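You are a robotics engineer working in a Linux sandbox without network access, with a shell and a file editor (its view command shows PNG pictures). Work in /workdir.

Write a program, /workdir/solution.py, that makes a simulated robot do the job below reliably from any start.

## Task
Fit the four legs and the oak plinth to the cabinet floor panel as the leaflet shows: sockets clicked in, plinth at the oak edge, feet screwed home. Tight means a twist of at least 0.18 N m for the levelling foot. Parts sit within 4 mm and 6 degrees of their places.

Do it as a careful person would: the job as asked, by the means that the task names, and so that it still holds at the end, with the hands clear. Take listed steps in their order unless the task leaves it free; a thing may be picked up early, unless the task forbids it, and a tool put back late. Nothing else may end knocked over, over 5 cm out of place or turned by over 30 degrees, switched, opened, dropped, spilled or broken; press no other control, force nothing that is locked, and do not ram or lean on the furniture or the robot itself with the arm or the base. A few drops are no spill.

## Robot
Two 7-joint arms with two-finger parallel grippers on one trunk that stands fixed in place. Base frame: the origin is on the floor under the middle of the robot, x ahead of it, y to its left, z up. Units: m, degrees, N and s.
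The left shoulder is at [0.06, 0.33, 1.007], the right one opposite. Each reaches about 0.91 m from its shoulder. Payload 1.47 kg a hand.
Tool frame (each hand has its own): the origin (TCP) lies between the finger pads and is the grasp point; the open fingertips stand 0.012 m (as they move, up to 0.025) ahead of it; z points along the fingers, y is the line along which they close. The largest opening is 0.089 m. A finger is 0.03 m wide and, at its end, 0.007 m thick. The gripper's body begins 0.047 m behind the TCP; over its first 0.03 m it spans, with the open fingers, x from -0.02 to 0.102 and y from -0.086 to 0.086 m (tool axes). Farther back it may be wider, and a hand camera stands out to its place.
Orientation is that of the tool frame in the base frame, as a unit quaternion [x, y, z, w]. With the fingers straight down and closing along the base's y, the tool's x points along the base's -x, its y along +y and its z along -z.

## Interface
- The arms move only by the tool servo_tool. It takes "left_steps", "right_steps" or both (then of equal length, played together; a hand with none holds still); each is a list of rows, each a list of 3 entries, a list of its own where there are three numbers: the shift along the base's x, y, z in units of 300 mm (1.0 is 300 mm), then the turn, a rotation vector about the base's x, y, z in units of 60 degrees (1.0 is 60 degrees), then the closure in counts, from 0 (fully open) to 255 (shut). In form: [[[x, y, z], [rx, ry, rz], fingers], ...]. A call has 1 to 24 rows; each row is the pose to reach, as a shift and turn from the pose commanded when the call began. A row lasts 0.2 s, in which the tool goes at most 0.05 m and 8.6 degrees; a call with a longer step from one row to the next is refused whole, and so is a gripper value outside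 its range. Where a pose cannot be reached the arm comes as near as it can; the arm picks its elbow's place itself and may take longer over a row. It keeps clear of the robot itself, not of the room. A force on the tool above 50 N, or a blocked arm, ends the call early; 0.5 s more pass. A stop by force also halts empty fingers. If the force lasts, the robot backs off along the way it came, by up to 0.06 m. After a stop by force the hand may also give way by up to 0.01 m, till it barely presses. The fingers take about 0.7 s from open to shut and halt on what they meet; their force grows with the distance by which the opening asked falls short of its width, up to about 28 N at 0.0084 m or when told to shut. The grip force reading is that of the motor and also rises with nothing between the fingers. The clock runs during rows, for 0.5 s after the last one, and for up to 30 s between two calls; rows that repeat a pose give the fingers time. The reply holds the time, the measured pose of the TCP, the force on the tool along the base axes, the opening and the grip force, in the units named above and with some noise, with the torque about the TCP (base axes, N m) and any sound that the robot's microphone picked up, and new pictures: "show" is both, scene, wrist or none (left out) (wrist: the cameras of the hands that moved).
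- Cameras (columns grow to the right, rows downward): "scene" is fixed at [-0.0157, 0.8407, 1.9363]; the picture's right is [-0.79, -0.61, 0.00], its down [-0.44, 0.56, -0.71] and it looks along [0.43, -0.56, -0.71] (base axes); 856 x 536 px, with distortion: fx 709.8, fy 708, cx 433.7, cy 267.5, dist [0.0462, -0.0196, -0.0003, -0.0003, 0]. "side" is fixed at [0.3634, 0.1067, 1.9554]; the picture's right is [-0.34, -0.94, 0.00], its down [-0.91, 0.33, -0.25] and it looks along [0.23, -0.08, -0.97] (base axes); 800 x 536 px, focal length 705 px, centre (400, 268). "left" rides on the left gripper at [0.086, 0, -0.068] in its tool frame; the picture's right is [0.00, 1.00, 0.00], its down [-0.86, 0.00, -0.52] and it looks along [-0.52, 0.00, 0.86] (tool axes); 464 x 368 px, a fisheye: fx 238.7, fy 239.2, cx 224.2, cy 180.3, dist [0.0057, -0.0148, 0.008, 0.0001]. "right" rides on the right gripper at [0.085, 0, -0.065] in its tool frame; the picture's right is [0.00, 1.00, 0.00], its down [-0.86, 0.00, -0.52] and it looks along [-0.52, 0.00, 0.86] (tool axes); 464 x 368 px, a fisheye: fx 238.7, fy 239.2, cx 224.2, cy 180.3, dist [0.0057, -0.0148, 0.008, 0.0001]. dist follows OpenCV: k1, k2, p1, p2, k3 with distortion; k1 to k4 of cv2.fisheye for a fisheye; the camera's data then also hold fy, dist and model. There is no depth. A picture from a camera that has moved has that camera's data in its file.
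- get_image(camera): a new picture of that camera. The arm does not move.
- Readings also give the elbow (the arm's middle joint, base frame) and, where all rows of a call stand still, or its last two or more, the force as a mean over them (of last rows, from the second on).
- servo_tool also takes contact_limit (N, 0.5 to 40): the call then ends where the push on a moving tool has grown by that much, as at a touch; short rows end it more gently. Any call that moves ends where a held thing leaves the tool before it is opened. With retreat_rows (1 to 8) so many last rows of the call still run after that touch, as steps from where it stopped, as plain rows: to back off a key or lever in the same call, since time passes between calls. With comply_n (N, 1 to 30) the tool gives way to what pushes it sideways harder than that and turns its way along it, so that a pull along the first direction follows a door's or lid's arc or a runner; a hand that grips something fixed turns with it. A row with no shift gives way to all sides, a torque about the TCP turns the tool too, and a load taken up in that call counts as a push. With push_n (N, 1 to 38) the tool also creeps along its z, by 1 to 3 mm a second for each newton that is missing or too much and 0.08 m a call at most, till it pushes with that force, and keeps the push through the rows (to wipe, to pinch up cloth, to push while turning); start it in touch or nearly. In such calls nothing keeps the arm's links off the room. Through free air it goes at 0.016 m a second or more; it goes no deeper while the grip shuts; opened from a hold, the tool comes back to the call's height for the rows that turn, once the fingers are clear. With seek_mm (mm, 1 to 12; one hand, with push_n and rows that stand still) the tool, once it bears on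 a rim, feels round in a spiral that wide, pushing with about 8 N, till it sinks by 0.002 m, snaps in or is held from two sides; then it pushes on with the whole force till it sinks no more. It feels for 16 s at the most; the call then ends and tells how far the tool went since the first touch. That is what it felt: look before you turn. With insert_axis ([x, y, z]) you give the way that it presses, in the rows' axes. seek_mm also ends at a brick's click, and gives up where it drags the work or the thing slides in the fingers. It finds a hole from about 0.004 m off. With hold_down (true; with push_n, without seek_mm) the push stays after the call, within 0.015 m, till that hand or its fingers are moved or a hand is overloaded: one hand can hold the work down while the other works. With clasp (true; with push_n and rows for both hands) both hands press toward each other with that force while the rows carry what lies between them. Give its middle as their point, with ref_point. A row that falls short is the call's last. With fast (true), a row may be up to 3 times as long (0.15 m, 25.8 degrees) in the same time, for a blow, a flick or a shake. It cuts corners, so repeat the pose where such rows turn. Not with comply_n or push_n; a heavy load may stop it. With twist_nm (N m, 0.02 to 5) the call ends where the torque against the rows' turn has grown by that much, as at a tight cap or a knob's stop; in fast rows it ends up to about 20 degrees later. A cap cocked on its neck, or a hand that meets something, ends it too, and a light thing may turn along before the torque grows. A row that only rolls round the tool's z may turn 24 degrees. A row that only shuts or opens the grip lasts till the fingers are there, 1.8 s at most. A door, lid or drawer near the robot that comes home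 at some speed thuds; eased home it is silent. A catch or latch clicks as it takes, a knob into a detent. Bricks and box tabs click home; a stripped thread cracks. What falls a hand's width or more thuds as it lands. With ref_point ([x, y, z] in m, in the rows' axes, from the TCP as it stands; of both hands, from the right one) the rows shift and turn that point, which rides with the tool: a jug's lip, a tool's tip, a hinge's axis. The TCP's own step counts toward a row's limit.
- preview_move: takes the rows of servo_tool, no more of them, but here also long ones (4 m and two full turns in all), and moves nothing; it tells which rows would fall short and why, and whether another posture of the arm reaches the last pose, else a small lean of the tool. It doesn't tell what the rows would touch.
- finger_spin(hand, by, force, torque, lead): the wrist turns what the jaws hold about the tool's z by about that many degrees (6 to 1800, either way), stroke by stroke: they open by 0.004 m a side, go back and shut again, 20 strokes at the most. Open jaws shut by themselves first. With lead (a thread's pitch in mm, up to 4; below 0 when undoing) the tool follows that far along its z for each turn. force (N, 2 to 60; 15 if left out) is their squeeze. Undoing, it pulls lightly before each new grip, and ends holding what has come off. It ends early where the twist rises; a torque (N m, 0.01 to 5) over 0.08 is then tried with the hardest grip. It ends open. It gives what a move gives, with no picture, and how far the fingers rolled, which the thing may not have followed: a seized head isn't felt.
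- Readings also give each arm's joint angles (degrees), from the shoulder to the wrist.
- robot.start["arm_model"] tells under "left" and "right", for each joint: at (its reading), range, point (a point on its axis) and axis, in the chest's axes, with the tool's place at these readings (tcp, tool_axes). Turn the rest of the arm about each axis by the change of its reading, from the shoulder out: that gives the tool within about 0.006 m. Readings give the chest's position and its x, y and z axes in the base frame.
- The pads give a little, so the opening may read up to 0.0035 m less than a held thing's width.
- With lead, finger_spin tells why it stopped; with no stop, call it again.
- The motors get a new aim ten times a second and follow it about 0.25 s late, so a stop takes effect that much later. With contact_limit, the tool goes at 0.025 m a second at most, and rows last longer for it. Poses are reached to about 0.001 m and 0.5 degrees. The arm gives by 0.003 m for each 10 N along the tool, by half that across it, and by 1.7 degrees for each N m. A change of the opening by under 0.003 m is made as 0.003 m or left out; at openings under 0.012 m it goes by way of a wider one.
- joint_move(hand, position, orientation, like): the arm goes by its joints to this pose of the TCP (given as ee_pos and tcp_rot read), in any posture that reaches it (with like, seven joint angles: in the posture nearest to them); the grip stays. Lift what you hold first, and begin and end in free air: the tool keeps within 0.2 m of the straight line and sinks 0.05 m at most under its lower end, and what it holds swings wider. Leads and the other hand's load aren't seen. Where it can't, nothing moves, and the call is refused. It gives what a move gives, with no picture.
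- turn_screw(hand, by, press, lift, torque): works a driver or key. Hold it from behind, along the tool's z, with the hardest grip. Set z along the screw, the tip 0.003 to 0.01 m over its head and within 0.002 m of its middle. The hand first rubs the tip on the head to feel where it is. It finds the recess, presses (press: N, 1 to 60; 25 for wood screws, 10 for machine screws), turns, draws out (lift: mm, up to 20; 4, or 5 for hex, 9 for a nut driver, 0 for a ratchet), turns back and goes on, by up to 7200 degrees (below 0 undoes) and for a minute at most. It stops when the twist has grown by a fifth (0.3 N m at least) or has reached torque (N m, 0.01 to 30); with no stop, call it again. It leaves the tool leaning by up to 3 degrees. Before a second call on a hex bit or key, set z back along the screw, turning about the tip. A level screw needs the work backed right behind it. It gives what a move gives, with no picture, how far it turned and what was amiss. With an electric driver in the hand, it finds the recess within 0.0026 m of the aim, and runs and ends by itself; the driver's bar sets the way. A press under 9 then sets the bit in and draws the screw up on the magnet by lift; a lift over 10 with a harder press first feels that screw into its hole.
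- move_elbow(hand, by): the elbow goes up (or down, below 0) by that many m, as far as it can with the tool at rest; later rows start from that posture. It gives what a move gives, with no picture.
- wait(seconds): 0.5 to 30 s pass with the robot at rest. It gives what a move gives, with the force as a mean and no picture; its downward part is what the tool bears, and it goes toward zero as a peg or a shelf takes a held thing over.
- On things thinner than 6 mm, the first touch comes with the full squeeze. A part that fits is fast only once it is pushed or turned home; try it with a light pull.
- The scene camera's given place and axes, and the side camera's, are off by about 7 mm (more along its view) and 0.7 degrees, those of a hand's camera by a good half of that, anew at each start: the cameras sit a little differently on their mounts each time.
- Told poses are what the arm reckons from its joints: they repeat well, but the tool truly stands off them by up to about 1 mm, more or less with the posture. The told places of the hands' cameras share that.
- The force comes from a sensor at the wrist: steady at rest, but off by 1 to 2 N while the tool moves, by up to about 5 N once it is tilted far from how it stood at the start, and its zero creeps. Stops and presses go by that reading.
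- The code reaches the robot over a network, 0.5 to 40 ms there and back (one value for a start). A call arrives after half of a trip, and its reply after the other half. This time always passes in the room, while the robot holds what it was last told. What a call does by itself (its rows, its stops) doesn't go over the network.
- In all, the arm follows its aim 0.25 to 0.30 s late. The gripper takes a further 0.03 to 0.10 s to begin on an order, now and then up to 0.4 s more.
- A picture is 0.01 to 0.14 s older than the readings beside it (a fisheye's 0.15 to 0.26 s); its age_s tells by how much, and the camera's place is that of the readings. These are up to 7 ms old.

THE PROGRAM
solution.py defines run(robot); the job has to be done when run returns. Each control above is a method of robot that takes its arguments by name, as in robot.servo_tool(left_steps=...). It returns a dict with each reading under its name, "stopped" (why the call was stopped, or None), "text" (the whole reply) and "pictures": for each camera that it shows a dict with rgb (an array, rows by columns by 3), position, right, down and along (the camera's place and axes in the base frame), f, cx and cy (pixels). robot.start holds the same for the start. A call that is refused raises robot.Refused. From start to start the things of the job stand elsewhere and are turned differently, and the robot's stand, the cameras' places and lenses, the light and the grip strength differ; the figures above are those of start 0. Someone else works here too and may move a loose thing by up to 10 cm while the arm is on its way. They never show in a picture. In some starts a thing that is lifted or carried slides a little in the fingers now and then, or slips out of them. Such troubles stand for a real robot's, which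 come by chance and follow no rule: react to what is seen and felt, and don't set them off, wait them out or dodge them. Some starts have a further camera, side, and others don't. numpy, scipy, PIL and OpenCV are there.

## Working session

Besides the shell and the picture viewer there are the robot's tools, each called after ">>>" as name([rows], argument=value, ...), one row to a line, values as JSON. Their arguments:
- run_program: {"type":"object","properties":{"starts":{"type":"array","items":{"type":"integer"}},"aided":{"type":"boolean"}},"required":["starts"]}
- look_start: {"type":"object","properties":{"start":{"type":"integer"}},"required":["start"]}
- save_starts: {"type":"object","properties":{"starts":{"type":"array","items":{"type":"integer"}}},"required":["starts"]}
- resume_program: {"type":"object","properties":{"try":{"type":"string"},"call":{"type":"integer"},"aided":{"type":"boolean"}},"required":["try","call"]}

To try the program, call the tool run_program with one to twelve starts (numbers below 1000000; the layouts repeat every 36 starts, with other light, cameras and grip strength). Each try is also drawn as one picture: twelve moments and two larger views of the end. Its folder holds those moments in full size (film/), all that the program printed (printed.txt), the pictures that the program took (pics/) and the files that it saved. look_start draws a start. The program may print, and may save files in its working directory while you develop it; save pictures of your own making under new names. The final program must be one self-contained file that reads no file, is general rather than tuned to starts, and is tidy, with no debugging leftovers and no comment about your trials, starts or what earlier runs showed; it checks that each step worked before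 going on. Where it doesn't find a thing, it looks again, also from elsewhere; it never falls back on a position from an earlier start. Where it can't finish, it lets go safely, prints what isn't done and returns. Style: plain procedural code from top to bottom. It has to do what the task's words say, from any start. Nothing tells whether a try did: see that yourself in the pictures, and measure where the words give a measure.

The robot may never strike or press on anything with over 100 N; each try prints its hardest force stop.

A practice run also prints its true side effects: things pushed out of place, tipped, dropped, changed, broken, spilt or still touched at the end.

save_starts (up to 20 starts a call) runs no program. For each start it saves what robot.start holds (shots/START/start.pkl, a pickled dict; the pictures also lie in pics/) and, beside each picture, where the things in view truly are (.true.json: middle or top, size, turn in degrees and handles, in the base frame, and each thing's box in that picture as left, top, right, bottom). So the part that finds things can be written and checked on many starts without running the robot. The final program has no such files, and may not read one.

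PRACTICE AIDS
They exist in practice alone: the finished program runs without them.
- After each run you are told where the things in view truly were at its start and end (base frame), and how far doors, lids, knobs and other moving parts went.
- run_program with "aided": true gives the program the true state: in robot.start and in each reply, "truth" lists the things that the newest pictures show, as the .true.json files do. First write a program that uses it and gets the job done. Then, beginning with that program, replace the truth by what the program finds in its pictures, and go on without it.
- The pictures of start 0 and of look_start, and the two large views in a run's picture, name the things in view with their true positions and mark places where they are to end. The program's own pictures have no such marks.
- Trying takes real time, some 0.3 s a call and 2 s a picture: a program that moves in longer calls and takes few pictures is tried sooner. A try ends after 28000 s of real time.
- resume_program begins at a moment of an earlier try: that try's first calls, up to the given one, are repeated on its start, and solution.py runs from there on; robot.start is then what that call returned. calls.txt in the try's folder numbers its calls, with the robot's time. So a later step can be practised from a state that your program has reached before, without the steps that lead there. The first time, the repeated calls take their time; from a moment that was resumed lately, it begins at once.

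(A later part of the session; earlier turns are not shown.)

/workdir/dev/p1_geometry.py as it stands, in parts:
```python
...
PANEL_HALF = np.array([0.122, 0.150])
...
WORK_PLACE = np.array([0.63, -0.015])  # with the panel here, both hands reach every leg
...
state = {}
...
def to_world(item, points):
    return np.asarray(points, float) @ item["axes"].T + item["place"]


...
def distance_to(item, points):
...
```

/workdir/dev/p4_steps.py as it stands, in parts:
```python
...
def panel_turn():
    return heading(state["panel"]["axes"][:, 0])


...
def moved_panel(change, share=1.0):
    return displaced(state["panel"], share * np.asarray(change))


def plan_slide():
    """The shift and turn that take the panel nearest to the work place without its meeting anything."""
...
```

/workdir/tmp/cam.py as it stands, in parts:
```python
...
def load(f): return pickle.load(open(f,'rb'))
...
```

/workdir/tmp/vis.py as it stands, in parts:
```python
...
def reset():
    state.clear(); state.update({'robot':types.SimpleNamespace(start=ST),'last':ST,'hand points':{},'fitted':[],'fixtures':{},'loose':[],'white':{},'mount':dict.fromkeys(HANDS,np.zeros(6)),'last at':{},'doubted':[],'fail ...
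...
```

```bash
cd /workdir && cat dev/p1_geometry.py && cat dev/x_tight.py dev/p0_dev.py build.sh final.py
```

```text
"""Fit sockets, tubes, plinth and levelling feet to the cabinet floor panel, in the leaflet's order."""
from itertools import permutations, product

import cv2
import numpy as np
from scipy import ndimage
from scipy.optimize import least_squares
from scipy.spatial import ConvexHull
from scipy.spatial.transform import Rotation

UP = np.array([0.0, 0.0, 1.0])
HANDS = ("left", "right")
SIDE = {"left": 1, "right": -1}
OTHER = {"left": "right", "right": "left"}

# The parts, in metres. Round ones are stacks of (radius, bottom, top) along their own axis.
SHAPES = {
    "socket": [(0.007, 0.0, 0.012), (0.0267, 0.012, 0.0165), (0.0205, 0.0165, 0.040)],
    "tube": [(0.0137, 0.0, 0.0015), (0.015, 0.0015, 0.076), (0.012, 0.076, 0.089), (0.0098, 0.089, 0.093)],
    "foot": [(0.0175, 0.0, 0.022), (0.0265, 0.022, 0.034)],
}
GRIP_WIDTH = {"socket": 0.041, "tube": 0.030, "foot": 0.053, "plinth": 0.016}
GRIP_HEIGHT = {"socket": 0.047, "tube": 0.062, "foot": 0.031, "plinth": 0.050}
SEAT = {"socket": -0.012, "tube": 0.006, "foot": 0.093}
FOOT_HOME = 0.085
LEAD_IN = {"socket": 0.012, "tube": 0.022, "foot": 0.006, "plinth": 0.059}
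RISE = {"socket": 0.075, "tube": 0.070, "foot": 0.060, "plinth": 0.090}
LOOK_FROM = {"socket": 0.030, "tube": 0.062, "foot": 0.036, "plinth": 0.065}
WANTED = {"socket": 4, "tube": 4, "plinth": 1, "foot": 4}
PLAY = 0.020  # the fingers open this much wider than what they take
ENOUGH_TWIST = 0.33  # N m, well over what counts as tight
TRAVEL_HEIGHT = 0.22
TRAY_HEIGHT = 0.018
STAND_HEIGHT = 0.008

# Where the hands look from, round by round: how far ahead and aside of the shoulder, how far swung and how far tilted.
LOOKOUTS = [((0.53, 0.06, 0, 33), (0.53, -0.20, 0, 22)), ((0.55, 0.17, -35, 30), (0.58, -0.08, 40, 33)),
            ((0.52, -0.04, 0, 8), (0.60, -0.26, -25, 40))]

# The panel's frame: origin on its top face, x away from the oak edge.
PANEL_HALF = np.array([0.122, 0.150])
PANEL_THICK = 0.018
OAK_EDGE = 0.018
HOLES = np.array([[-0.060, 0.095, 0.0], [-0.060, -0.095, 0.0], [0.064, 0.095, 0.0], [0.064, -0.095, 0.0]])
HOLE_RADIUS = 0.0073
WORK_PLACE = np.array([0.63, -0.015])  # with the panel here, both hands reach every leg

# The plinth's frame: origin in the middle of the board's lower edge, x towards the rings.
BOARD_HALF = np.array([0.008, 0.150, 0.040])
RING_AHEAD = 0.041
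RING_HEIGHTS = (0.040, 0.051)
RING_RADII = (0.016, 0.0205)

# For parts that have fallen: how they look and rest, and how they are pinched to be stood up
# (the point, the width there, and how far short of it the TCP may stay).
MIDDLE = {"socket": 0.020, "tube": 0.0465, "foot": 0.017, "plinth": 0.040}
TONE = {"socket": "black", "tube": "grey", "foot": "black", "plinth": "wooden"}
CONVINCING = {"socket": 0.70, "tube": 0.58, "foot": 0.73, "plinth": 0.70}  # agreement with the pictures
RESTING_LEANS = {"socket": (0, 31, 104, 180), "tube": (0, 90, 180), "foot": (0, 68, 90, 180)}
PINCHES = {"socket": [(UP * 0.014, 0.053, 0.016), (UP * 0.034, 0.041, 0.020)],
           "tube": [(UP * z, 0.030, 0.024) for z in (0.045, 0.062, 0.025)],
           "foot": [(UP * 0.028, 0.053, 0.016), (UP * 0.004, 0.035, 0.020)],
           "plinth": [([RING_AHEAD, y, 0.0455], 0.041, 0.012) for y in HOLES[:2, 1]]}
TILTS = range(-45, 81, 5)

state = {}


class Trouble(Exception):
    """A step did not work; the message says what was seen or felt."""


class OutOfReach(Trouble):
    """An arm could not follow its path, though nothing was in its way."""


# ---------------------------------------------------------------- geometry

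def unit(v):
    return v / (np.linalg.norm(v, axis=-1, keepdims=True) + 1e-12)


def turn_about(axis, degrees):
    return Rotation.from_rotvec(np.asarray(axis, float) * degrees, degrees=True).as_matrix()


def heading(v):
    return np.degrees(np.arctan2(v[1], v[0]))


def wrap(degrees):
    return (degrees + 180.0) % 360.0 - 180.0


def stance_at(point, azimuth, tilt=0.0, roll=0.0):
    """A stance is a hand's pose: x, y, z of the TCP, the side its camera is on, how far it points to that side
    (the tilt) and how far to the left of it (the roll)."""
    return np.array([*point, azimuth, tilt, roll], float)


def axes_of(stance):
    (ca, ct, cr), (sa, st, sr) = np.cos(np.radians(stance[3:])), np.sin(np.radians(stance[3:]))
    ahead, left, up = np.array([[ca, sa, 0.0], [-sa * cr, ca * cr, sr], [sa * sr, -ca * sr, cr]])
    return np.column_stack([ct * ahead + st * up, -left, st * ahead - ct * up])


def stance_of(hand, position, axes):
    ahead = bearing(hand, position)
    azimuth = ahead + wrap(heading(axes[:, 1]) + 90.0 - ahead)
    level = stance_at(position, azimuth, 0.0, -np.degrees(np.arcsin(axes[2, 1])))
    along = axes[:, 2] @ axes_of(level)
    return stance_at(position, azimuth, np.degrees(np.arctan2(along[0], along[2])), level[5])


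def shifted(stance, shift):
    return stance + [*shift, 0.0, 0.0, 0.0]


def raised(stance, height):
    return shifted(stance, UP * height)


def drawn_off(stance, distance):
    """Up from a stance; where the hand is rolled, up along its fingers."""
    return shifted(stance, -distance * axes_of(stance * [1, 1, 1, 1, 0, 1])[:, 2])


def thing(kind, place, axes=None):
    return {"kind": kind, "place": np.array(place, float), "axes": np.eye(3) if axes is None else axes}


def to_world(item, points):
    return np.asarray(points, float) @ item["axes"].T + item["place"]


def to_local(item, points):
    return (np.asarray(points, float) - item["place"]) @ item["axes"]


def middle_of(part):
    return to_world(part, UP * MIDDLE[part["kind"]])


def lying(kind, middle, axes):
    return thing(kind, middle - axes[:, 2] * MIDDLE[kind], axes)


def lean_of(part):
    return np.degrees(np.arccos(np.clip(part["axes"][2, 2], -1, 1)))


def in_hand(part, position, axes):
    """A part's pose in the frame of a hand."""
    return thing(part["kind"], (part["place"] - position) @ axes, axes.T @ part["axes"])


def out_of_hand(part, position, axes):
    return thing(part["kind"], position + axes @ part["place"], axes @ part["axes"])


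def carried(stance, before, after):
    """A stance, moved along with a thing that has shifted and turned on the table."""
    turn = wrap(heading(after["axes"][:, 0]) - heading(before["axes"][:, 0]))
    return stance_at(to_world(after, to_local(before, stance[:3])), stance[3] + turn, *stance[4:])


def shoulder(hand):
    return np.array(state["robot"].start["arm_model"][hand]["point"][0]) + state["last"]["chest position"]


def bearing(hand, point):
    return heading(point - shoulder(hand))


def wrist_point(hand, stance):
    """Where the wrist is, from the shoulder."""
    along = axes_of(stance)[:, 2]
    flange = stance[:3] - 0.247 * along - shoulder(hand)
    forearm = unit(unit(flange) - 0.45 * UP)
    return flange - 0.076 * unit(forearm - (forearm @ along) * along)


def spare_reach(hand, stance):
    return 0.648 - np.linalg.norm(wrist_point(hand, stance))


def wrist_bend(hand, stance):
    """About how far the tool points below the line of the forearm; the wrist may flip where this is nought."""
    wrist, along = wrist_point(hand, stance), axes_of(stance)[:, 2]
    span = np.linalg.norm(wrist)
    sag = np.arccos(np.clip((span ** 2 + 0.351 ** 2 - 0.298 ** 2) / (2 * span * 0.351), -1, 1)) - np.arcsin(wrist[2] / span)
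    return 77.2 - np.degrees(sag + np.arctan2(along @ unit(wrist * [1, 1, 0]), -along[2]))


def hand_boxes(opening):
    """The hand as boxes in the tool frame: rows of x0, x1, y0, y1, z0, z1."""
    half = opening / 2
    tip = -0.030 + np.sqrt(0.055 ** 2 - (half - 0.009) ** 2)
    finger = [(-0.016, 0.016, half, half + 0.008, tip - 0.020, tip),
              (-0.016, 0.016, half, half + 0.014, tip - 0.040, tip - 0.020),
              (-0.016, 0.016, half, half + 0.024, tip - 0.054, tip - 0.040),
              (-0.018, 0.018, half, half + 0.034, tip - 0.070, tip - 0.054),
              (-0.018, 0.018, half, half + 0.042, -0.100, tip - 0.070)]
    body = [(-0.022, 0.022, -0.053, 0.053, -0.075, -0.047), (-0.030, 0.030, -0.053, 0.053, -0.110, -0.075),
            (-0.040, 0.040, -0.056, 0.056, -0.290, -0.110), (-0.056, -0.033, -0.023, 0.023, -0.122, -0.078),
            (0.070, 0.102, -0.016, 0.016, -0.100, -0.053), (0.040, 0.082, -0.006, 0.006, -0.150, -0.095)]
    mirrored = [(a, b, -d, -c, e, f) for a, b, c, d, e, f in finger]
    return np.array(finger + mirrored + body)


def hand_points(opening):
    key = round(float(opening), 3)
    if key not in state["hand points"]:
        clouds = []
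        for box in hand_boxes(key):
            lines = [np.linspace(a, b, int(np.ceil((b - a) / 0.012)) + 1) for a, b in box.reshape(3, 2)]
            grid = np.stack(np.meshgrid(*lines, indexing="ij"), -1).reshape(-1, 3)
            clouds.append(grid[((grid == box[0::2]) | (grid == box[1::2])).any(1)])
        state["hand points"][key] = np.vstack(clouds)
    return state["hand points"][key]


def outside(excess):
    """Signed distance to a solid, from how far the points exceed each of its half sizes."""
    return np.linalg.norm(np.maximum(excess, 0), axis=-1) + np.minimum(excess.max(-1), 0)


def distance_to(item, points):
    local = to_local(item, points)
    if item["kind"] in SHAPES:
        radial = np.hypot(local[:, 0], local[:, 1])
        return np.min([outside(np.column_stack([radial - r, np.abs(local[:, 2] - (a + b) / 2) - (b - a) / 2]))
                       for r, a, b in SHAPES[item["kind"]]], axis=0)
    if item["kind"] == "panel":
        return outside(np.abs(local + UP * PANEL_THICK / 2) - [*PANEL_HALF, PANEL_THICK / 2])
    if item["kind"] == "plinth":
        board = outside(np.abs(local - UP * BOARD_HALF[2]) - BOARD_HALF)
        local[:, 1] = np.abs(local[:, 1])
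        ring = outside(np.abs(local - [0.034, HOLES[0, 1], np.mean(RING_HEIGHTS)]) - [0.028, 0.021, 0.006])
        return np.minimum(board, ring)
    return outside(np.abs(local) - item["half"])


def top_of(item):
    return item["place"][2] + {"socket": 0.05, "tube": 0.10, "foot": 0.05, "plinth": 0.10}.get(item["kind"], 0.02)


def clearance(stance, opening, things):
    """The least distance, up to 0.03 m, of a hand from the table and the things; less is needed from flat ones."""
    points = hand_points(opening) @ axes_of(stance).T + stance[:3]
    least = min(0.03, 2.5 * (points[:, 2].min() - state["table"]))
    for item in things:
        near = points[points[:, 2] < top_of(item) + 0.03]
        if item["kind"] in SHAPES:
            near = near[np.abs(near[:, :2] - item["place"][:2]).max(1) < 0.13]
        if len(near):
            least = min(least, distance_to(item, near).min() * (1.0 if item["kind"] in WANTED else 2.5))
    return least


def hands_gap(stance_a, opening_a, stance_b, opening_b):
    points = (hand_points(opening_a) @ axes_of(stance_a).T + stance_a[:3] - stance_b[:3]) @ axes_of(stance_b)
    points = points[np.linalg.norm(points, axis=1) < 0.25]
    boxes = hand_boxes(opening_b)
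    middle, half = (boxes[:, 1::2] + boxes[:, 0::2]) / 2, (boxes[:, 1::2] - boxes[:, 0::2]) / 2
    return outside(np.abs(points[:, None] - middle) - half).min()




plain_run = run


def run(robot):
    state.update({"robot": robot, "last": robot.start, "hand points": {}, "fingers": {"left": closure(0.067), "right": closure(0.067)},
                  "held": dict.fromkeys(HANDS), "loose": [], "fixtures": {}, "snapped": False, "last at": {}})
    state["fitted"] = [(k, l) for k in ("socket", "tube", "foot", "run down") for l in range(4)] + [("plinth", 0)]
    state["table"] = 0.74
    state["last"] = robot.wait(seconds=0.5)
    trace({"left": [], "right": []}, "start")
    T = [true_thing(t) for t in robot.get_image(camera="scene")["truth"]]
    state["panel"] = [t for t in T if t["kind"] == "panel"][0]
    print(shoulder("left"), state["panel"]["place"], panel_turn(), robot.start["arm_model"]["left"]["range"])
    try:
        for leg in DEV["legs"]:
            tighten(leg)
    except Trouble as trouble:
        print(trouble)
        print(state["last"]["text"])
        try:
            back_off()
        except Trouble as trouble:
            print(trouble)
            print([l for l in state["last"]["text"].split("\n") if not l.startswith(("right", "chest"))])
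import pickle, time, os, sys
np.set_printoptions(precision=4, suppress=True, linewidth=220)
DEV = {"n": 0, "calls": 0, "log": open("log.txt", "w"), "truth": [], "stop": 99}
NAMES = {"leg socket": "socket", "leg tube": "tube", "levelling foot": "foot", "oak plinth": "plinth", "cabinet floor panel": "panel"}
HALF = {"socket": 0.020, "tube": 0.0465, "foot": 0.017, "panel": -0.009, "plinth": 0.04}


def log(*a):
    print(*a, file=DEV["log"], flush=True)


def trace(rows, options):
    r = state["last"]
    DEV["calls"] += 1
    extra = [l[:90] for l in r["text"].split("\n") if not l.startswith(("time", "left_", "right_", "chest", "left joints allow", "right joints allow", "truth", "stopped"))]
    options = " ".join("%s=%s" % (k[:4], v) for k, v in options.items() if k != "insert_axis") if isinstance(options, dict) else options
    for h in rows:
        log("  #%d t=%.1f %s n=%d" % (DEV["calls"], r["time"], h[0].upper(), len(rows[h])), "[%.4f %.4f %.4f %.1f %.1f %.1f]" % tuple(here(h)), "F", r[h + "_wrist_force"], "Tz", r[h + "_ft_torque"][2], "w", r[h + "_grip_width"], "g", r[h + "_grip_force"], options or "", "STOP " + r["stopped"].replace("stopped in ", "").replace("the force on the tool changed by as much as was asked", "touch").split("; the commanded")[0] if r["stopped"] else "", extra or "", "q", " ".join("%.0f" % a for a in r[h + "_joint angles"]))


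def true_thing(t):
    kind = NAMES.get(t["name"], t["name"])
    axes = turn_about(UP, t["yaw"] + 90 if kind == "plinth" else wrap(2 * (t["yaw"] + 90)) / 2 if kind == "panel" else 0)
    return dict(thing(kind, np.array(t["centre"]) - UP * HALF.get(kind, 0) - (0.028 * axes[:, 0] if kind == "plinth" else 0), axes), tilt=t["tilt"], centre=np.array(t["centre"]))


def keep(view, reply):
    DEV["calls"] += 2
    DEV["n"] += 1
    hand, tag = view["hand"], sys._getframe(2).f_code.co_name
    tag = {"look_over_table": "survey", "look_round": "round" if state["cameras set"] else "cal", "look_for_part": "part"}.get(tag, tag)
    pic = dict(view, tcp=state["last"][hand + "_ee_pos"], quat=state["last"][hand + "_tcp_rot"], width=view["opening"], truth=reply.get("truth") or [], tag=tag, world={k: state.get(k) for k in ("panel", "loose", "fitted", "held", "table", "mount", "white")})
    pickle.dump(pic, open("v_%03d_%s_%s.pkl" % (DEV["n"], hand[0], tag), "wb"))
    log("  #%d picture %d %s %s" % (DEV["calls"], DEV["n"], hand, tag))
    now = [true_thing(t) for t in pic["truth"]]
    DEV["truth"] = now + (DEV["truth"] if tag in ("survey", "cal", "look_closer") else [])
    for t in now:
        if t["tilt"] > 5 and t["kind"] in HALF:
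            log("TILTED", t["kind"], t["centre"], t["tilt"])
    if view["load"]:
        for t in now:
            if t["kind"] == view["load"]["kind"] and np.linalg.norm(t["place"] - view["load"]["place"]) < 0.04:
                log("INHAND", t["kind"], np.round(1000 * (t["place"] - view["load"]["place"]), 1), t["tilt"])
    return view


def report(what, item, good, share):
    c = [t for t in DEV["truth"] if t["kind"] == item["kind"]]
    t = min(c, key=lambda t: np.linalg.norm(t["place"] - item["place"])) if c else None
    log("SEEN", what, item["kind"], item["place"], "%.1f" % heading(item["axes"][:, 0]), good, "%.2f" % share, *(["err", np.round(1000 * (item["place"] - t["place"]), 1), "%.1f" % wrap(heading(item["axes"][:, 0]) - heading(t["axes"][:, 0]))] if t and what not in ("guess", "stray") else []))
    if what in ("guess", "stray") and c:
        centre = to_world(item, [0.028 * (item["kind"] == "plinth"), 0, HALF[item["kind"]]])
        t = min(c, key=lambda t: np.linalg.norm(t["centre"] - centre))
        log("  STRAYERR", what, np.round(1000 * (centre - t["centre"]), 1), "lean %.0f/%d" % (lean_of(item), t["tilt"]))


def checkpoint(tag):
    log("CHECKPOINT", tag, DEV["calls"])
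    pickle.dump({k: v for k, v in state.items() if k not in ("robot", "last", "hand points")}, open("state_%s_%d.pkl" % (tag, DEV["calls"]), "wb"))


def resumed():
    if RESUME:
        state.update(pickle.loads(RESUME))
    return bool(RESUME)


#!/bin/bash
# build.sh [resume state file]
cd /workdir
{ cat dev/p1_geometry.py; python3 -c "import sys; print('RESUME =', repr(open(sys.argv[1],'rb').read()) if sys.argv[1] else None)" "$1"; cat dev/p0_dev.py dev/p2_motion.py dev/p3a_pictures.py dev/p3c_fallen.py dev/p3b_looking.py dev/p4_steps.py; } > solution.py
python3 -m py_compile solution.py
import re, ast, py_compile
parts = ["p1_geometry", "p2_motion", "p3a_pictures", "p3c_fallen", "p3b_looking", "p4_steps"]
text = "\n\n\n".join(open(f"/workdir/dev/{p}.py").read().strip("\n") for p in parts) + "\n"
text = "".join(l for l in text.splitlines(True) if "# DEV" not in l)
text = re.sub(r"\n{4,}", "\n\n\n", text)
open("/workdir/solution.py", "w").write(text)
py_compile.compile("/workdir/solution.py", doraise=True)
tree = ast.parse(text)
import builtins
loads = [n.id for n in ast.walk(tree) if isinstance(n, ast.Name) and isinstance(n.ctx, ast.Load)]
top = [n.name for n in tree.body if isinstance(n, (ast.FunctionDef, ast.ClassDef))]
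top += [t.id for n in tree.body if isinstance(n, ast.Assign) for t in n.targets]
top += [a.asname or a.name for n in tree.body if isinstance(n, (ast.Import, ast.ImportFrom)) for a in n.names]
print("unused top-level:", [n for n in top if n not in loads and n != "run"], "twice:", {n for n in top if top.count(n) > 1})
for f in [n for n in tree.body if isinstance(n, ast.FunctionDef)]:
    stores = {n.id for n in ast.walk(f) if isinstance(n, ast.Name) and isinstance(n.ctx, ast.Store)}
    stores |= {n.arg for n in ast.walk(f) if isinstance(n, ast.arg)} | {n.name for n in ast.walk(f) if isinstance(n, (ast.FunctionDef, ast.ExceptHandler)) and n is not f and n.name}
    used = {n.id for n in ast.walk(f) if isinstance(n, ast.Name) and isinstance(n.ctx, ast.Load)}
    if stores - used - {"_"}: print(f.name, "unused locals", stores - used - {"_"})
    if used - stores - set(top) - set(dir(builtins)): print(f.name, "UNDEFINED", used - stores - set(top) - set(dir(builtins)))
    if stores & set(top): print(f.name, "shadows", stores & set(top))
print(len(text.splitlines()), "lines; longest", max(map(len, text.splitlines())), "over 130:", sum(len(l) > 130 for l in text.splitlines()), "over 120:", sum(len(l) > 120 for l in text.splitlines()))
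```

```bash
cd /workdir && cat dev/p3b_looking.py; cat tmp/sub.py tmp/hold.py tmp/planall.py; ls runs | tail -40
```

```text
# ---------------------------------------------------------------- looking

def load_of(hand):
    """The part in a hand, where it is now."""
    return state["held"][hand] and out_of_hand(state["held"][hand], *pose(hand))


def take_picture(hand):
    state["last"] = state["robot"].wait(seconds=0.5)
    reply = state["robot"].get_image(camera=hand)  # DEV
    return keep(dict(reply["pictures"][hand], hand=hand, tool=pose(hand), opening=reading(hand, "grip_width"), load=load_of(hand)), reply)  # DEV
    picture = state["robot"].get_image(camera=hand)["pictures"][hand]
    return dict(picture, hand=hand, tool=pose(hand), opening=reading(hand, "grip_width"), load=load_of(hand))


def look_for_panel(view):
    panel, good, share = refine(state["panel"], [view], state["loose"], (12.0, 6.0, 3.0, 2.0))
    report("panel", panel, good, share)  # DEV
    if good < 50 or share < 0.8:
        raise Trouble("the panel is not seen where it was")
    state["panel"] = panel


def look_for_part(hand, part):
    """Make sure that a loose part is still under the hand, and note just where."""
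    if "stray" in part:
        return
    others = [p for p in state["loose"] if p is not part] + fitted_parts()
    found, good, share = refine(part, [take_picture(hand)], others)
    report("part", found, good, share)  # DEV
    if good < 20 or share < 0.62 or np.linalg.norm(found["place"] - part["place"]) > 0.006:
        state["doubted"].append(part["place"])
        raise Trouble(f"the {part['kind']} is not seen where it was")
    part.update(found)


def look_for_sag(view):
    """How far the plinth has slid down in the fingers."""
    held, bare = view["load"], dict(view, load=None)
    fits = [refine(displaced(held, [0, 0, -sag, 0]), [bare], [], height=True) for sag in np.arange(0.0, 0.05, 0.008)]
    plinth, good, share = max(fits, key=lambda fit: fit[1] * fit[2])
    report("sag", plinth, good, share)  # DEV
    if good > 25 and share > 0.6:
        view["load"] = plinth
    return max(held["place"][2] - view["load"]["place"][2], 0.0)


def look_over_table(lookouts):
    views = []
    for hand in HANDS:
        park(OTHER[hand])
        for ahead, aside, swing, tilt in lookouts:
            place = shoulder(hand) + [ahead, aside * SIDE[hand], 0.0]
            cross(hand, stance_at(place, 0.5 * bearing(hand, place) + swing * SIDE[hand], tilt), 0.088)
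            views.append(take_picture(hand))
    return views


def look_round(hand, point):
    """Pictures of a place from three sides."""
    views = []
    park(OTHER[hand])
    for swing, tilt, distance in ((-55, 46, 0.33), (0, 14, 0.30), (55, 46, 0.33)):
        stance = stance_at(point, bearing(hand, point) + swing * SIDE[hand], tilt)
        sight = np.array([0.086, 0.0, -0.068]) + distance * np.array([-0.52, 0.0, 0.86])
        cross(hand, within_reach(hand, shifted(stance, -axes_of(stance) @ sight)), 0.088)
        views.append(take_picture(hand))
    return views


def look_closer(point):
    """Pictures of a place from above and, aslant, from either side."""
    views = []
    for ahead, aside, tilt in ((-0.10, 0.19, 46), (0.02, 0.0, 10), (-0.10, -0.19, 46)):
        place = np.array([max(point[0] + ahead, shoulder("left")[0] + 0.42), point[1] + aside, state["table"] + 0.20])
        hand = "left" if place[1] > 0 else "right"
        azimuth = np.clip(heading(point - place), -70, 70) if aside else bearing(hand, place)
        stance = within_reach(hand, stance_at(place, azimuth, tilt))
        if can_visit(hand, stance):
            cross(hand, stance, 0.088)
            views.append(take_picture(hand))
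            note_grey(views[-1])
    park(hand)
    return views


def set_up_cameras(views):
    """Find the table's height and put the cameras' colours and mounts right, with the panel as the gauge."""
    state["white"] = {hand: whitest([v for v in views if v["hand"] == hand]) for hand in HANDS}
    state["mount"] = {hand: np.zeros(6) for hand in HANDS}
    panel = search_panel(views, shoulder("left")[2] - np.arange(0.19, 0.34, 0.02))
    state["panel"], good, _ = refine(panel, views, [], (10.0, 6.0, 4.0, 3.0), height=True)
    report("first", state["panel"], good, _)  # DEV
    if good < 100:
        return False
    for hand in HANDS[::-1]:
        views += look_round(hand, state["panel"]["place"])
    return fit_mounts(views) > 0.85


def find_panel(views):
    guesses = (state["panel"], search_panel(views, [state["panel"]["place"][2]]))
    panel, good, share = max((refine(g, views, [], (10.0, 6.0, 3.0, 2.0)) for g in guesses), key=lambda fit: fit[1])
    report("panel", panel, good, share)  # DEV
    if good > 100 and share > 0.7:
        state["panel"] = panel
    return state["panel"] is panel


def missing(kind):
    return WANTED[kind] - count(kind) - sum(part["kind"] == kind for part in state["loose"])


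def is_among(place, places):
    return any(np.linalg.norm(place - other) < 0.008 for other in places)


def find_parts(views):
    """Note the loose parts that stand on the table, in their tray or stand, or unfastened in a seat.

    Once something has been dropped, a part in a new place has to fit well to pass for upright."""
    state["loose"] = []
    for kind in ("plinth", "socket", "foot", "tube"):
        known = fitted_parts() + state["loose"]
        if not missing(kind) or (kind == "plinth" and kind in state["last at"]):
            continue
        hidden = known + [state["panel"]]
        guesses = search_plinth(views, hidden) if kind == "plinth" else search_round(views, kind, hidden)
        rivals = [] if kind == "plinth" else guesses[:missing(kind)]
        if kind != "plinth":
            guesses += [dict(seat_of(kind, leg), stray=True) for leg in free_legs(kind)]
        fits = [refine(guess, views, known + [g for g in rivals if g is not guess]) for guess in guesses]
        for part, good, share in sorted(fits, key=lambda fit: -fit[2]):
            report("loose", part, good, share)  # DEV
            apart = all(np.linalg.norm((p["place"] - part["place"])[:2]) > 0.028 for p in state["loose"])
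            fallen = state["last at"] and not is_among(part["place"], state["first places"])
            least = 0.35 if kind == "plinth" else 0.68 if "stray" in part else 0.92 if fallen else 0.75
            if good >= 40 and share > least and apart and missing(kind) and not is_among(part["place"], state["doubted"]):
                state["loose"].append(part)


def find_stray(kind, views):
    """Look for a part that may lie anyhow, and make sure of it from close by; returns whether one was found."""
    known = fitted_parts() + state["loose"]
    for guess, score in search_anyhow(kind, views, known)[:2]:
        report("guess", guess, 0, score)  # DEV
        if score > 0.55:
            part, score = fit_anyhow(kind, look_closer(middle_of(guess)) + views, middle_of(guess), 0.03, known)
            report("stray", part, 0, score)  # DEV
            if score > CONVINCING[kind]:
                state["loose"].append(dict(part, stray=True))
                return True
    return False


def note_fixtures():
    """The sockets' tray and the plinth's stand lie under those parts as they are first seen, and the table under all."""
    fixtures, table = state["fixtures"], state["table"]
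    sockets = np.array([p["place"] for p in state["loose"] if p["kind"] == "socket"])
    if len(sockets) == WANTED["socket"]:
        half = [*(np.ptp(sockets[:, :2], axis=0) / 2 + 0.037), TRAY_HEIGHT]
        fixtures.setdefault("tray", dict(thing("tray", [*sockets.mean(0)[:2], table]), half=half))
    for plinth in [p for p in state["loose"] if p["kind"] == "plinth" and "stray" not in p]:
        for name, y, half in (("stand", 0.0, [0.025, 0.142, STAND_HEIGHT]), ("left slot", 0.132, [0.025, 0.010, 0.026]),
                              ("right slot", -0.132, [0.025, 0.010, 0.026])):
            fixtures.setdefault(name, dict(thing(name, to_world(plinth, [0, y, -STAND_HEIGHT]), plinth["axes"]), half=half))
    state.setdefault("first places", [part["place"] for part in state["loose"]])
    clouds = [cloud for item in state["loose"] + [state["panel"]] for cloud in lumps(item)]
    state.setdefault("table edges", ConvexHull(np.vstack(clouds)[:, :2]).equations)


def survey():
    """Find the panel and the loose parts; what doesn't show is looked for from elsewhere."""
    views = []
    for attempt, lookouts in enumerate(LOOKOUTS):
        views += look_over_table(lookouts)
        state["cameras set"] = state["cameras set"] or set_up_cameras(views)
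        panel_seen = state["cameras set"] and find_panel(views)
        if not panel_seen:
            continue
        find_parts(views)
        for kind in ("plinth", "socket", "foot", "tube") if attempt or state["last at"] else ():
            while missing(kind) and find_stray(kind, views):
                pass
        if not any(missing(kind) for kind in WANTED):
            break
    if not panel_seen:
        raise Trouble("the panel is not to be seen")
    note_fixtures()
def sub(path, a, b, n=1):
    path='/workdir/dev/'+{'g':'p1_geometry','m':'p2_motion','p':'p3a_pictures','l':'p3b_looking','s':'p4_steps','d':'p0_dev'}.get(path,path)+'.py'
    s=open(path).read()
    assert s.count(a)>=1, (path, a)
    if n==1: assert s.count(a)==1, (path, a, s.count(a))
    open(path,'w').write(s.replace(a,b))
from vis import *
reset(); state['table']=0.74
for name,pl,turn in (('nominal',[0.631,-0.016],0),('123456',[0.639,-0.022],-4)):
    state['panel']=thing('panel',[*pl,0.758],turn_about(UP,turn))
    for leg in range(4):
        holder=HANDS[leg%2]; point=to_world(state['panel'],HOLES[leg]+UP*0.0685); o=[]
        for az in (130,120,110,100,95,85,75):
            hold=stance_at(point,turn-SIDE[holder]*az,88); al=axes_of(hold)[:,2]; hold=shifted(hold,-0.012*al); back=shifted(hold,-0.05*al)
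            o.append('%d: %3.0f/%3.0f'%(az,1000*spare_reach(holder,hold),1000*spare_reach(holder,back)))
        print(name,leg,' | '.join(o))
from vis import *
log=lambda *a:None
for s in map(int,sys.argv[1:]) if sys.argv[1:] else range(36):
    reset(); state['table']=0.74
    T=[t for f in glob.glob(f'/workdir/shots/{s}/pics/*.true.json') for t in json.load(open(f))['things']]
    for t in true_things([{'truth':T}]):
        if t['kind']=='panel': state['panel']=t
        else: state['loose'].append(t)
    note_fixtures(); o='%2d '%s; t0=time.time()
    for kind,n in WANTED.items():
        for k in range(n):
            plan=None if kind=='plinth' else plan_carry(kind)
            if not plan:
                c=plan_slide(); state['panel']=moved_panel(c); o+=' S%s'%fmt([*(1000*(state['panel']['place'][:2]-WORK_PLACE)),panel_turn()]).replace('  ',' '); plan=plan_carry(kind)
            if not plan: o+=' NONE'; break
            h,part,g,pc,leg=plan
            o+=' %d%s%02d/%02d'%(leg,h[0].upper(),g[4],1000*min(clearance(g,GRIP_WIDTH[kind]+PLAY,obstacles(part)),clearance(pc,GRIP_WIDTH[kind]+PLAY,obstacles(but_leg=leg))))
            if kind=='plinth': o+='(%.0f %.0f %.0f|%.0f %.0f)'%(*(1000*to_local(part,g[:3])),g[3],pc[3])
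            state['loose']=[p for p in state['loose'] if p is not part]; state['fitted'].append((kind,leg))
    print(o,'%.1fs'%(time.time()-t0))
029_start149
030_start150
030_start151
030_start152
030_start153
030_start154
030_start155
030_start156
030_start157
030_start158
030_start159
030_start160
030_start161
031_start162
031_start163
031_start164
031_start165
031_start166
031_start167
031_start168
031_start169
031_start170
031_start171
031_start172
031_start173
032_start141
033_start123456
033_start174
033_start175
033_start18734
033_start250003
033_start399118
033_start40277
033_start5021
033_start604951
033_start77310
033_start812346
033_start999001
034_start123456
035_start123456
```

```bash
cd /workdir && ls runs/033_start123456 runs/035_start123456 | head -40; awk 'NR>=1' runs/033_start123456/calls.txt | grep -n -i "left_steps.*right_steps" | head; sed -n 1,5p runs/033_start123456/calls.txt; cat tmp/track.py; cat tmp/vis.py | head -80
```

```text
runs/033_start123456:
calls.txt
film
film.png
pics
printed.txt
solution.py

runs/035_start123456:
calls.txt
film
film.png
log.txt
pics
printed.txt
solution.py
state_0_51.pkl
state_10_342.pkl
state_11_360.pkl
state_12_380.pkl
state_12_410.pkl
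state_13_429.pkl
state_14_443.pkl
state_15_458.pkl
state_16_474.pkl
state_17_489.pkl
state_1_71.pkl
state_2_92.pkl
state_3_113.pkl
state_4_131.pkl
state_5_151.pkl
state_6_172.pkl
state_7_194.pkl
state_8_214.pkl
state_9_250.pkl
state_9_290.pkl
state_9_322.pkl
v_001_l_survey.pkl
v_002_l_survey.pkl
v_003_r_survey.pkl
1 3.9 s joint_move
2 7.5 s joint_move
3 9.5 s servo_tool
4 10.5 s wait
5 10.5 s get_image
from vis import *
def loadpic(f):
    j=json.load(open(f[:-4]+'.json')); v={k:(np.array(x) if isinstance(x,list) and k!='dist' else x) for k,x in j.items()}
    v['rgb']=cv2.imread(f)[...,::-1].copy(); v['hand']=f.split('_')[-1][:-4]
    C=np.column_stack([v['right'],v['down'],v['along']]); T=np.column_stack([[0,1,0],unit(np.array([-0.86,0,-0.52])),unit(np.array([-0.52,0,0.86]))])
    axes=C@T.T; v['tool']=(v['position']-axes@[0.086,0,-0.067],axes); v['opening']=0.06; v['load']=None
    return v
if __name__=='__main__':
    reset(); S=pickle.load(open(sys.argv[2],'rb')); state.update({k:S[k] for k in ('mount','white','panel','table')})
    state['fitted']=[('socket',l) for l in range(4)]+[('tube',l) for l in range(4)]
    for f in sorted(glob.glob(sys.argv[1]+'/pics/*_[lr]*t.png')):
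        n=int(os.path.basename(f)[:3])
        if n<int(sys.argv[3]): continue
        v=loadpic(f)
        if v['tool'][0][2]<0.92 or abs(v['tool'][0][1])>0.3: continue
        fits=[refine(thing('panel',[x,y,state['panel']['place'][2]],turn_about(UP,t)),[v],[],(12.,6.,3.,2.)) for x,y,t in ((0.671,-0.08,-8.4),(0.631,-0.016,-0.5),(0.639,-0.022,-4),(0.65,-0.04,-4))]
        p,g,s=max(fits,key=lambda f:f[1])
        print(os.path.basename(f),v['tool'][0].round(3),p['place'][:2],'%.1f'%heading(p['axes'][:,0]),g,'%.2f'%s)
import sys,pickle,time,types,json,glob,os
os.chdir('/workdir')
for f in ('p1_geometry','p2_motion','p3a_pictures','p3c_fallen','p3b_looking','p4_steps'): exec(compile(open('dev/%s.py'%f).read(),f,'exec'))
np.set_printoptions(precision=4,suppress=True,linewidth=200)
ST=pickle.load(open('shots/0/start.pkl','rb'))
NAMES = {"leg socket": "socket", "leg tube": "tube", "levelling foot": "foot"}
HALF = {"socket": 0.020, "tube": 0.0465, "foot": 0.017}
def reset():
    state.clear(); state.update({'robot':types.SimpleNamespace(start=ST),'last':ST,'hand points':{},'fitted':[],'fixtures':{},'loose':[],'white':{},'mount':dict.fromkeys(HANDS,np.zeros(6)),'last at':{},'doubted':[],'failed grasps':[]})
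def loadview(f):
    p=pickle.load(open(f,'rb')); p['file']=f
    p['tool']=(np.array(p['tcp']),Rotation.from_quat(p['quat']).as_matrix()); p['opening']=p['width']
    if 'load' not in p:
        p['load']=None; part=p['world']['held'][p['hand']]
        if part:
            p['load']=thing(part['kind'],p['tool'][0]-UP*GRIP_HEIGHT[part['kind']],turn_about(UP,heading(p['tool'][1][:,1])+180))
    return p
def true_things(views):
    out=[]
    for v in views:
        for t in v['truth']:
            c=np.array(t['centre'])
            if 'panel' in t['name']: it=thing('panel',c+UP*.009,turn_about(UP,wrap(2*(t['yaw']+90))/2))
            elif t['name'] in NAMES: it=thing(NAMES[t['name']],c-UP*HALF[NAMES[t['name']]])
            elif 'plinth' in t['name']:
                ax=turn_about(UP,t['yaw']+90); it=thing('plinth',c-UP*.04-0.028*ax[:,0],ax)
            else: continue
            if not any(o['kind']==it['kind'] and np.linalg.norm(o['place']-it['place'])<.01 for o in out): out.append(it)
    return out
def err(it,T):
    c=[t for t in T if t['kind']==it['kind']]
    if not c: return np.full(4,999.)
    t=min(c,key=lambda t:np.linalg.norm(t['place']-it['place']))
    return np.r_[1000*(it['place']-t['place']),wrap(heading(it['axes'][:,0])-heading(t['axes'][:,0]))]
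def fmt(e): return '['+' '.join('%5.1f'%x for x in e)+']'
def overlay(view,items,others,k=3,reach=3.0,mask=True):
    im=cv2.resize((255*(view['rgb']/255.)**0.7).astype(np.uint8),None,fx=k,fy=k,interpolation=cv2.INTER_CUBIC)
    for it in items:
        oth=[o for o in others if o is not it and o['kind']!='panel']
        pts,n,px,ok=find_edges(view,it,oth,reach)
        for u,w,o in zip(project(view,to_world(it,pts)),px,ok):
            cv2.circle(im,tuple(np.round((u+.5)*k-.5).astype(int).tolist()),1,(255,0,0) if o else (0,0,255),-1)
            if o: cv2.circle(im,tuple(np.round((w+.5)*k-.5).astype(int).tolist()),1,(0,255,0),-1)
    if mask:
        m=cv2.resize(cover(view,[]),im.shape[1::-1],interpolation=cv2.INTER_NEAREST); im[(m>0)&(cv2.erode(m,np.ones((3,3)))==0)]=(255,255,0)
    return im
def save(f,im): cv2.imwrite('/workdir/tmp/'+f,im[...,::-1])
def startup(d,quiet=False):
    reset(); V=[loadview(f) for f in sorted(glob.glob(d+'/v_*.pkl'))]
    n=max(i for i,v in enumerate(V) if v['tag']=='cal')+1; S=[v for v in V[:n] if v['tag']=='survey']; T=true_things(V[:n]); t0=time.time()
    for v in (S[1:3] if len(S)==4 else []): pass
    for h in HANDS: state['white'][h]=whitest([v for v in S if v['hand']==h])
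    p=search_panel(S,1.007-np.arange(0.15,0.36,0.02)); e0=err(p,T); t1=time.time()
    p,g,sh=refine(p,S,[],(10.,6.,4.,3.),True); e1=err(p,T); state['panel']=p; t2=time.time()
    q=fit_mounts(V[:n])
    for v in V: v.pop('own',None)
    if not quiet: print(d[-12:],fmt(e0),fmt(e1),g,'%.2f'%sh,fmt(err(state['panel'],T)),'%.2f'%q,*[fmt(np.r_[1000*m[:3],np.degrees(m[3:])]) for m in state['mount'].values()],'%.1f %.1f %.1f'%(t1-t0,t2-t1,time.time()-t2))
    return V,n,S,T
log=lambda *a:None
report=lambda *a:None
def adopt(v):
    """take over the world as the program had it at this picture"""
    reset(); w=v['world']
    state.update({k:w[k] for k in ('panel','loose','fitted','table','mount','white')})
def late(d,tag='survey'):
    V=[loadview(f) for f in sorted(glob.glob(d+'/v_*.pkl'))]
    return V
P=dict(d0=0.04,sizes=(1,3,7,15),unseen=0.4,tone=0.5,strategy='rand1bin',iter=(80,150),pop=(20,80),mut=(0.4,0.9),cr=0.9,tol=0.01,seed=1)
def draw(view,items,k=2,crop=None):
    im=cv2.resize((255*(view['rgb']/255.)**0.7).astype(np.uint8),None,fx=k,fy=k,interpolation=cv2.INTER_CUBIC)
    for it in items:
        m=cv2.resize(paint(view,lumps(it)),im.shape[1::-1],interpolation=cv2.INTER_NEAREST); im[(m>0)&(cv2.erode(m,np.ones((3,3)))==0)]=(255,0,0)
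    if crop is not None:
        u=project(view,np.array(crop[0]))*k; im=cv2.getRectSubPix(im,(crop[1],crop[1]),tuple(map(float,u)))
    return im
def sheet(f,ims,cols):
    ims=list(ims)
    while len(ims)%cols: ims.append(0*ims[0])
    save(f,np.vstack([np.hstack(ims[i:i+cols]) for i in range(0,len(ims),cols)]))
def tilt_of(it): return np.degrees(np.arccos(np.clip(it['axes'][2,2],-1,1)))
```

```bash
cd /workdir && grep -n "CHECKPOINT 8 " -A45 runs/035_start123456/log.txt | cut -c1-230 | head -70; sed -n 205,250p runs/033_start123456/calls.txt | tr '\n' ';'
```

```text
289:CHECKPOINT 8 214
290-  #215 t=365.9 L n=1 [0.5807 0.4301 1.0079 11.0 0.0 -0.0] F [0.2, 0.2, 0.6] Tz -0.01 w 0.0504 g 0.1   ['stops so far: 1'] q -7 10 -4 98 1 72 -0
291-  #216 t=366.9 R n=2 [0.7472 0.0044 0.9606 26.2 25.0 0.1] F [-0.5, 0.3, -0.7] Tz -0.03 w 0.0504 g 0.0   ['stops so far: 1'] q 33 44 -12 63 11 48 -5
292-  #217 t=369.4 R n=9 [0.5979 -0.1660 0.8916 26.4 22.0 0.0] F [-0.3, -0.3, -0.4] Tz 0.01 w 0.0504 g 0.1   ['stops so far: 1'] q 28 11 -12 125 15 23 -22
293-  #218 t=372.7 R n=7 [0.5983 -0.1656 0.8227 26.8 21.7 -0.2] F [-0.3, -0.2, -0.5] Tz 0.02 w 0.0504 g 0.0 cont=5.0  ['stops so far: 1'] q 27 20 -9 126 24 14 -30
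294-  #219 t=376.0 L n=13 [0.6248 0.0221 0.8921 -43.6 21.7 0.0] F [-0.3, -0.3, -0.1] Tz 0.02 w 0.0504 g 0.0   ['stops so far: 1'] q 13 26 16 105 -1 30 -17
295-  #220 t=379.4 L n=7 [0.6260 0.0229 0.8219 -43.0 22.1 0.2] F [-0.5, 0.3, 0.3] Tz 0.01 w 0.0504 g 0.1 cont=5.0  ['stops so far: 1'] q 15 32 14 107 -2 20 -16
296-  #221 t=380.3 L n=1 [0.6258 0.0228 0.8222 -43.0 22.1 0.2] F [-0.4, 0.0, 0.7] Tz 0.02 w 0.0301 g 27.3   ['stops so far: 1'] q 15 32 14 107 -2 20 -16
297-  #222 t=381.3 R n=1 [0.5982 -0.1655 0.8227 26.8 21.6 -0.3] F [-0.3, 0.0, -0.4] Tz 0.0 w 0.0301 g 28.4   ['stops so far: 1'] q 27 20 -9 126 24 14 -30
298-  #223 t=384.7 L n=14 [0.5716 0.0800 0.8228 -35.3 22.5 -0.1] F [2.3, -1.0, 0.4] Tz 0.02 w 0.0301 g 27.8   ['stops so far: 1'] q 13 21 13 126 0 12 -12
299-  #223 t=384.7 R n=14 [0.5697 -0.1107 0.8228 34.8 22.2 -0.1] F [-0.8, -2.9, 0.3] Tz 0.01 w 0.0301 g 27.8   ['stops so far: 1'] q 29 18 -5 128 24 13 -32
300-  #224 t=385.6 L n=1 [0.5706 0.0799 0.8230 -35.3 22.1 -0.2] F [-0.6, 0.2, 0.1] Tz 0.01 w 0.0504 g 0.1   ['stops so far: 1'] q 13 21 13 126 0 12 -12
301-  #225 t=386.8 R n=1 [0.5700 -0.1097 0.8228 34.8 22.2 -0.1] F [-0.3, -0.1, -0.7] Tz 0.01 w 0.0504 g 0.1   ['stops so far: 1'] q 29 19 -5 128 24 13 -32
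302-  #226 t=388.4 L n=5 [0.5695 0.0798 0.9589 -35.1 22.1 -0.2] F [-0.5, -0.1, -0.2] Tz 0.0 w 0.0504 g 0.2   ['stops so far: 1'] q 10 6 15 119 4 33 -13
303-  #227 t=390.1 R n=5 [0.5697 -0.1102 0.9602 34.8 22.2 -0.1] F [0.0, 0.0, -0.7] Tz 0.01 w 0.0504 g 0.0   ['stops so far: 1'] q 33 3 -11 122 10 33 -20
304-  #228 t=392.8 L n=11 [0.5800 0.4300 1.0072 10.9 -0.1 0.1] F [-0.1, 0.0, 0.3] Tz -0.01 w 0.0504 g 0.1   ['stops so far: 1'] q -8 10 -4 98 1 72 -0
305-  #230 picture 39 right slide_panel
306-SEEN panel panel [ 0.6313 -0.0167  0.7583] -0.7 363 1.00 err [-0.7 -0.7  0.3] 0.3
307-PLAN plinth 0 right [ 0.7137 -0.4459  0.7983 -0.1917  0.     -0.    ] [  0.5303  -0.0156   0.8083 -90.6526   0.      -0.    ]
308-  #231 t=397.6 R n=12 [0.7140 -0.4462 0.8888 0.0 0.0 0.3] F [0.0, -0.3, -0.5] Tz 0.01 w 0.0356 g 0.0   ['stops so far: 1'] q 4 46 -23 66 17 71 -18
309-  #232 t=398.5 R n=1 [0.7134 -0.4461 0.8623 -0.1 -0.2 -0.1] F [0.1, -0.3, -0.8] Tz 0.01 w 0.0356 g 0.1   ['stops so far: 1'] q 4 47 -22 68 17 68 -18
310-  #234 picture 40 right part
311-SEEN part plinth [ 0.7138 -0.4462  0.7483] 89.9 160 0.96 err [-1.2  0.8  0.3] -0.1
312-  #235 t=402.8 R n=7 [0.7135 -0.4453 0.7978 -0.1 0.5 0.2] F [0.1, -0.6, -0.2] Tz 0.0 w 0.0356 g 0.1 cont=5.0  ['stops so far: 1'] q 4 51 -21 73 19 59 -20
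313-  #236 t=403.7 R n=2 [0.7143 -0.4470 0.7984 -0.1 -0.3 -0.1] F [0.6, 0.0, -0.6] Tz 0.0 w 0.0356 g 0.0   ['stops so far: 1'] q 3 52 -21 71 18 61 -19
314-  #237 t=404.7 R n=2 [0.7136 -0.4456 0.7987 -0.1 0.2 -0.3] F [0.1, -0.1, -0.5] Tz 0.01 w 0.0356 g 0.1   ['stops so far: 1'] q 4 51 -21 73 18 60 -19
315-  #239 picture 41 right part
316-SEEN part plinth [ 0.7137 -0.4464  0.7483] 90.1 66 1.00 err [-1.3  0.6  0.3] 0.1
317-  #240 t=407.0 R n=1 [0.7136 -0.4455 0.7988 -0.1 0.3 -0.3] F [-0.1, -0.5, -0.5] Tz -0.01 w 0.016 g 28.2   ['stops so far: 1'] q 4 51 -21 73 18 59 -19
318-  #241 t=408.7 R n=5 [0.7143 -0.4466 0.8889 -0.0 -0.3 0.3] F [0.3, -0.3, -3.2] Tz 0.01 w 0.016 g 27.5   ['stops so far: 1'] q 4 46 -24 65 18 72 -19
319-  #242 t=412.7 R n=17 [0.5297 -0.0154 0.9593 -90.4 0.2 0.0] F [0.2, -0.4, -3.0] Tz 0.01 w 0.016 g 28.2   ['stops so far: 1'] q 59 21 -30 94 11 68 117
320-  #244 picture 42 right bring
321-INHAND plinth [-1.1 -1.4 -4.8] 0
322-SEEN sag plinth [ 0.5292 -0.0153  0.9035] -0.5 63 0.91 err [ 1.2  1.7 -0.5] -0.5
323-SEEN panel panel [ 0.6315 -0.0145  0.7583] -0.8 153 0.99 err [-0.5  1.5  0.3] 0.2
324-  #245 t=415.5 R n=4 [0.5307 -0.0126 0.8924 -90.9 0.1 -0.1] F [-0.1, -0.5, -3.2] Tz 0.01 w 0.016 g 27.9   ['stops so far: 1'] q 60 26 -30 99 15 59 115
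325-  #246 t=419.7 R n=9 [0.5303 -0.0133 0.8133 -90.9 0.2 -0.1] F [0.3, -0.3, -2.7] Tz 0.07 w 0.016 g 28.2 cont=4.0 STOP row 9 (right hand): touch ['stops so far: 1'] q 58 32 -27 103 19 49 113
326-  #247 t=421.1 R n=4 [0.5302 -0.0131 0.8132 -90.9 0.1 0.1] F [-1.2, -0.9, 9.5] Tz 0.02 w 0.016 g 27.8 push=10.0  ['stops so far: 1'] q 58 32 -27 104 18 49 113
327-  #248 t=422.4 R n=4 [0.5301 -0.0133 0.8132 -90.9 0.1 -0.1] F [0.7, -0.3, -2.9] Tz 0.03 w 0.016 g 27.9 push=1.0  ['stops so far: 1'] q 58 32 -27 103 19 49 113
328-inserted plinth off [-0.0004 -0.0003 -0.0005 -0.054   0.0816 -0.0803] False
329-  #249 t=423.6 R n=1 [0.5301 -0.0133 0.8133 -90.9 0.1 -0.1] F [0.2, -0.3, -0.4] Tz 0.01 w 0.0356 g 0.0   ['stops so far: 1'] q 58 32 -27 103 19 49 113
330-  #250 t=424.9 R n=4 [0.5300 -0.0130 0.9029 -91.0 0.0 -0.0] F [0.1, -0.3, -0.9] Tz 0.01 w 0.0356 g 0.2   ['stops so far: 1'] q 59 24 -29 99 14 60 116
331-CHECKPOINT 9 250
332-PLAN foot 0 right [ 0.5875 -0.3416  0.7713 -1.2529  0.      0.    ] [ 0.5728  0.0814  0.8823 38.7489  0.      0.    ]
333-  #251 t=430.2 R n=18 [0.5887 -0.3423 0.8323 -1.4 -0.2 0.3] F [0.2, 0.3, -0.1] Tz 0.01 w 0.0736 g 0.0   ['stops so far: 1'] q 26 24 -30 113 16 48 -11
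334-  #252 t=430.9 R n=1 [0.5870 -0.3411 0.8072 -1.4 0.2 -0.1] F [0.4, -0.9, -0.3] Tz 0.01 w 0.0736 g 0.0   ['stops so far: 1'] q 26 26 -28 114 17 44 -12
205 360.5 s wait;206 360.5 s get_image;207 363.8 s servo_tool;208 365.6 s servo_tool;209 366.5 s servo_tool;210 368.3 s servo_tool;211 370.0 s servo_tool;212 371.4 s servo_tool;213 372.8 s servo_tool;214 373.7 s servo_tool;215 374.9 s servo_tool;216 375.6 s servo_tool;217 376.6 s servo_tool;218 378.8 s servo_tool;219 382.2 s servo_tool;220 385.4 s servo_tool;221 388.7 s servo_tool;222 389.9 s servo_tool;223 390.8 s servo_tool;224 394.2 s servo_tool;225 395.1 s servo_tool;226 396.1 s servo_tool;227 397.7 s servo_tool;228 399.2 s servo_tool;229 402.0 s servo_tool;230 403.0 s wait;231 403.0 s get_image;232 406.9 s servo_tool;233 408.4 s servo_tool;234 409.4 s wait;235 409.5 s get_image;236 412.8 s servo_tool;237 413.8 s wait;238 413.8 s get_image;239 415.1 s servo_tool;240 416.7 s servo_tool;241 420.8 s servo_tool;242 421.8 s wait;243 421.8 s get_image;244 423.8 s servo_tool;245 427.9 s servo_tool;246 429.2 s servo_tool;247 430.6 s servo_tool;248 431.5 s servo_tool;249 433.7 s servo_tool;250 440.1 s servo_tool;
```

```bash
cd /workdir/tmp && cat > slidechk.py <<'EOF'
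from vis import *
reset(); S=pickle.load(open('/workdir/runs/035_start123456/state_8_214.pkl','rb')); state.update(S)
print(state['panel']['place'],panel_turn())
for it in state['loose']+list(state['fixtures'].values()): print(it['kind'],it['place'],it.get('half'))
corners = np.array([(1, 1), (1, -1), (-1, -1), (-1, 1), (1, 1)]) * PANEL_HALF
rim = np.vstack([np.linspace([*a, -0.004], [*b, -0.004], 30) for a, b in zip(corners, corners[1:])])
wanted = np.array([*(WORK_PLACE - state["panel"]["place"][:2]), 0.0, -panel_turn()])
for it in state['loose']+list(state['fixtures'].values()):
    print(it['kind'],['%.0f'%(1000*distance_to(it,to_world(moved_panel(wanted,s),rim)).min()) for s in (0,.25,.5,.75,1)])
print(plan_slide(),wanted)
EOF
python3 slidechk.py; cat /workdir/runs/033_start123456/printed.txt | head -20
```

```text
[ 0.6711 -0.0803  0.7583] -8.337257229747054
plinth [ 0.7137 -0.4459  0.7483] None
foot [ 0.8925 -0.3132  0.7403] None
foot [ 0.5875 -0.3416  0.7403] None
foot [ 0.7402 -0.3426  0.7403] None
foot [ 0.6595 -0.3181  0.7403] None
tray [0.7238 0.2394 0.7403] [np.float64(0.0799518847054457), np.float64(0.07994011367779089), 0.018]
stand [ 0.7137 -0.4459  0.7403] [0.025, 0.142, 0.008]
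left slot [ 0.5817 -0.4454  0.7403] [0.025, 0.01, 0.026]
right slot [ 0.8457 -0.4463  0.7403] [0.025, 0.01, 0.026]
plinth ['143', '163', '183', '204', '221']
foot ['113', '127', '143', '160', '178']
foot ['95', '108', '122', '136', '150']
foot ['73', '92', '112', '131', '151']
foot ['61', '77', '93', '110', '127']
tray ['83', '70', '56', '41', '24']
stand ['175', '195', '215', '235', '255']
left slot ['198', '212', '226', '241', '255']
right slot ['187', '207', '228', '249', '270']
[-0.0411  0.0653  0.      8.3373] [-0.0411  0.0653  0.      8.3373]
the hand met something on its way to the tube; looking again
the left hand fell short of its way; looking again
the left hand fell short of its way; looking again
the left hand fell short of its way; looking again
the left hand fell short of its way; looking again
the left hand fell short of its way; looking again
the left hand fell short of its way; looking again
the left hand fell short of its way; looking again
the left hand fell short of its way
Not done: 4 x foot still to be screwed home.
```

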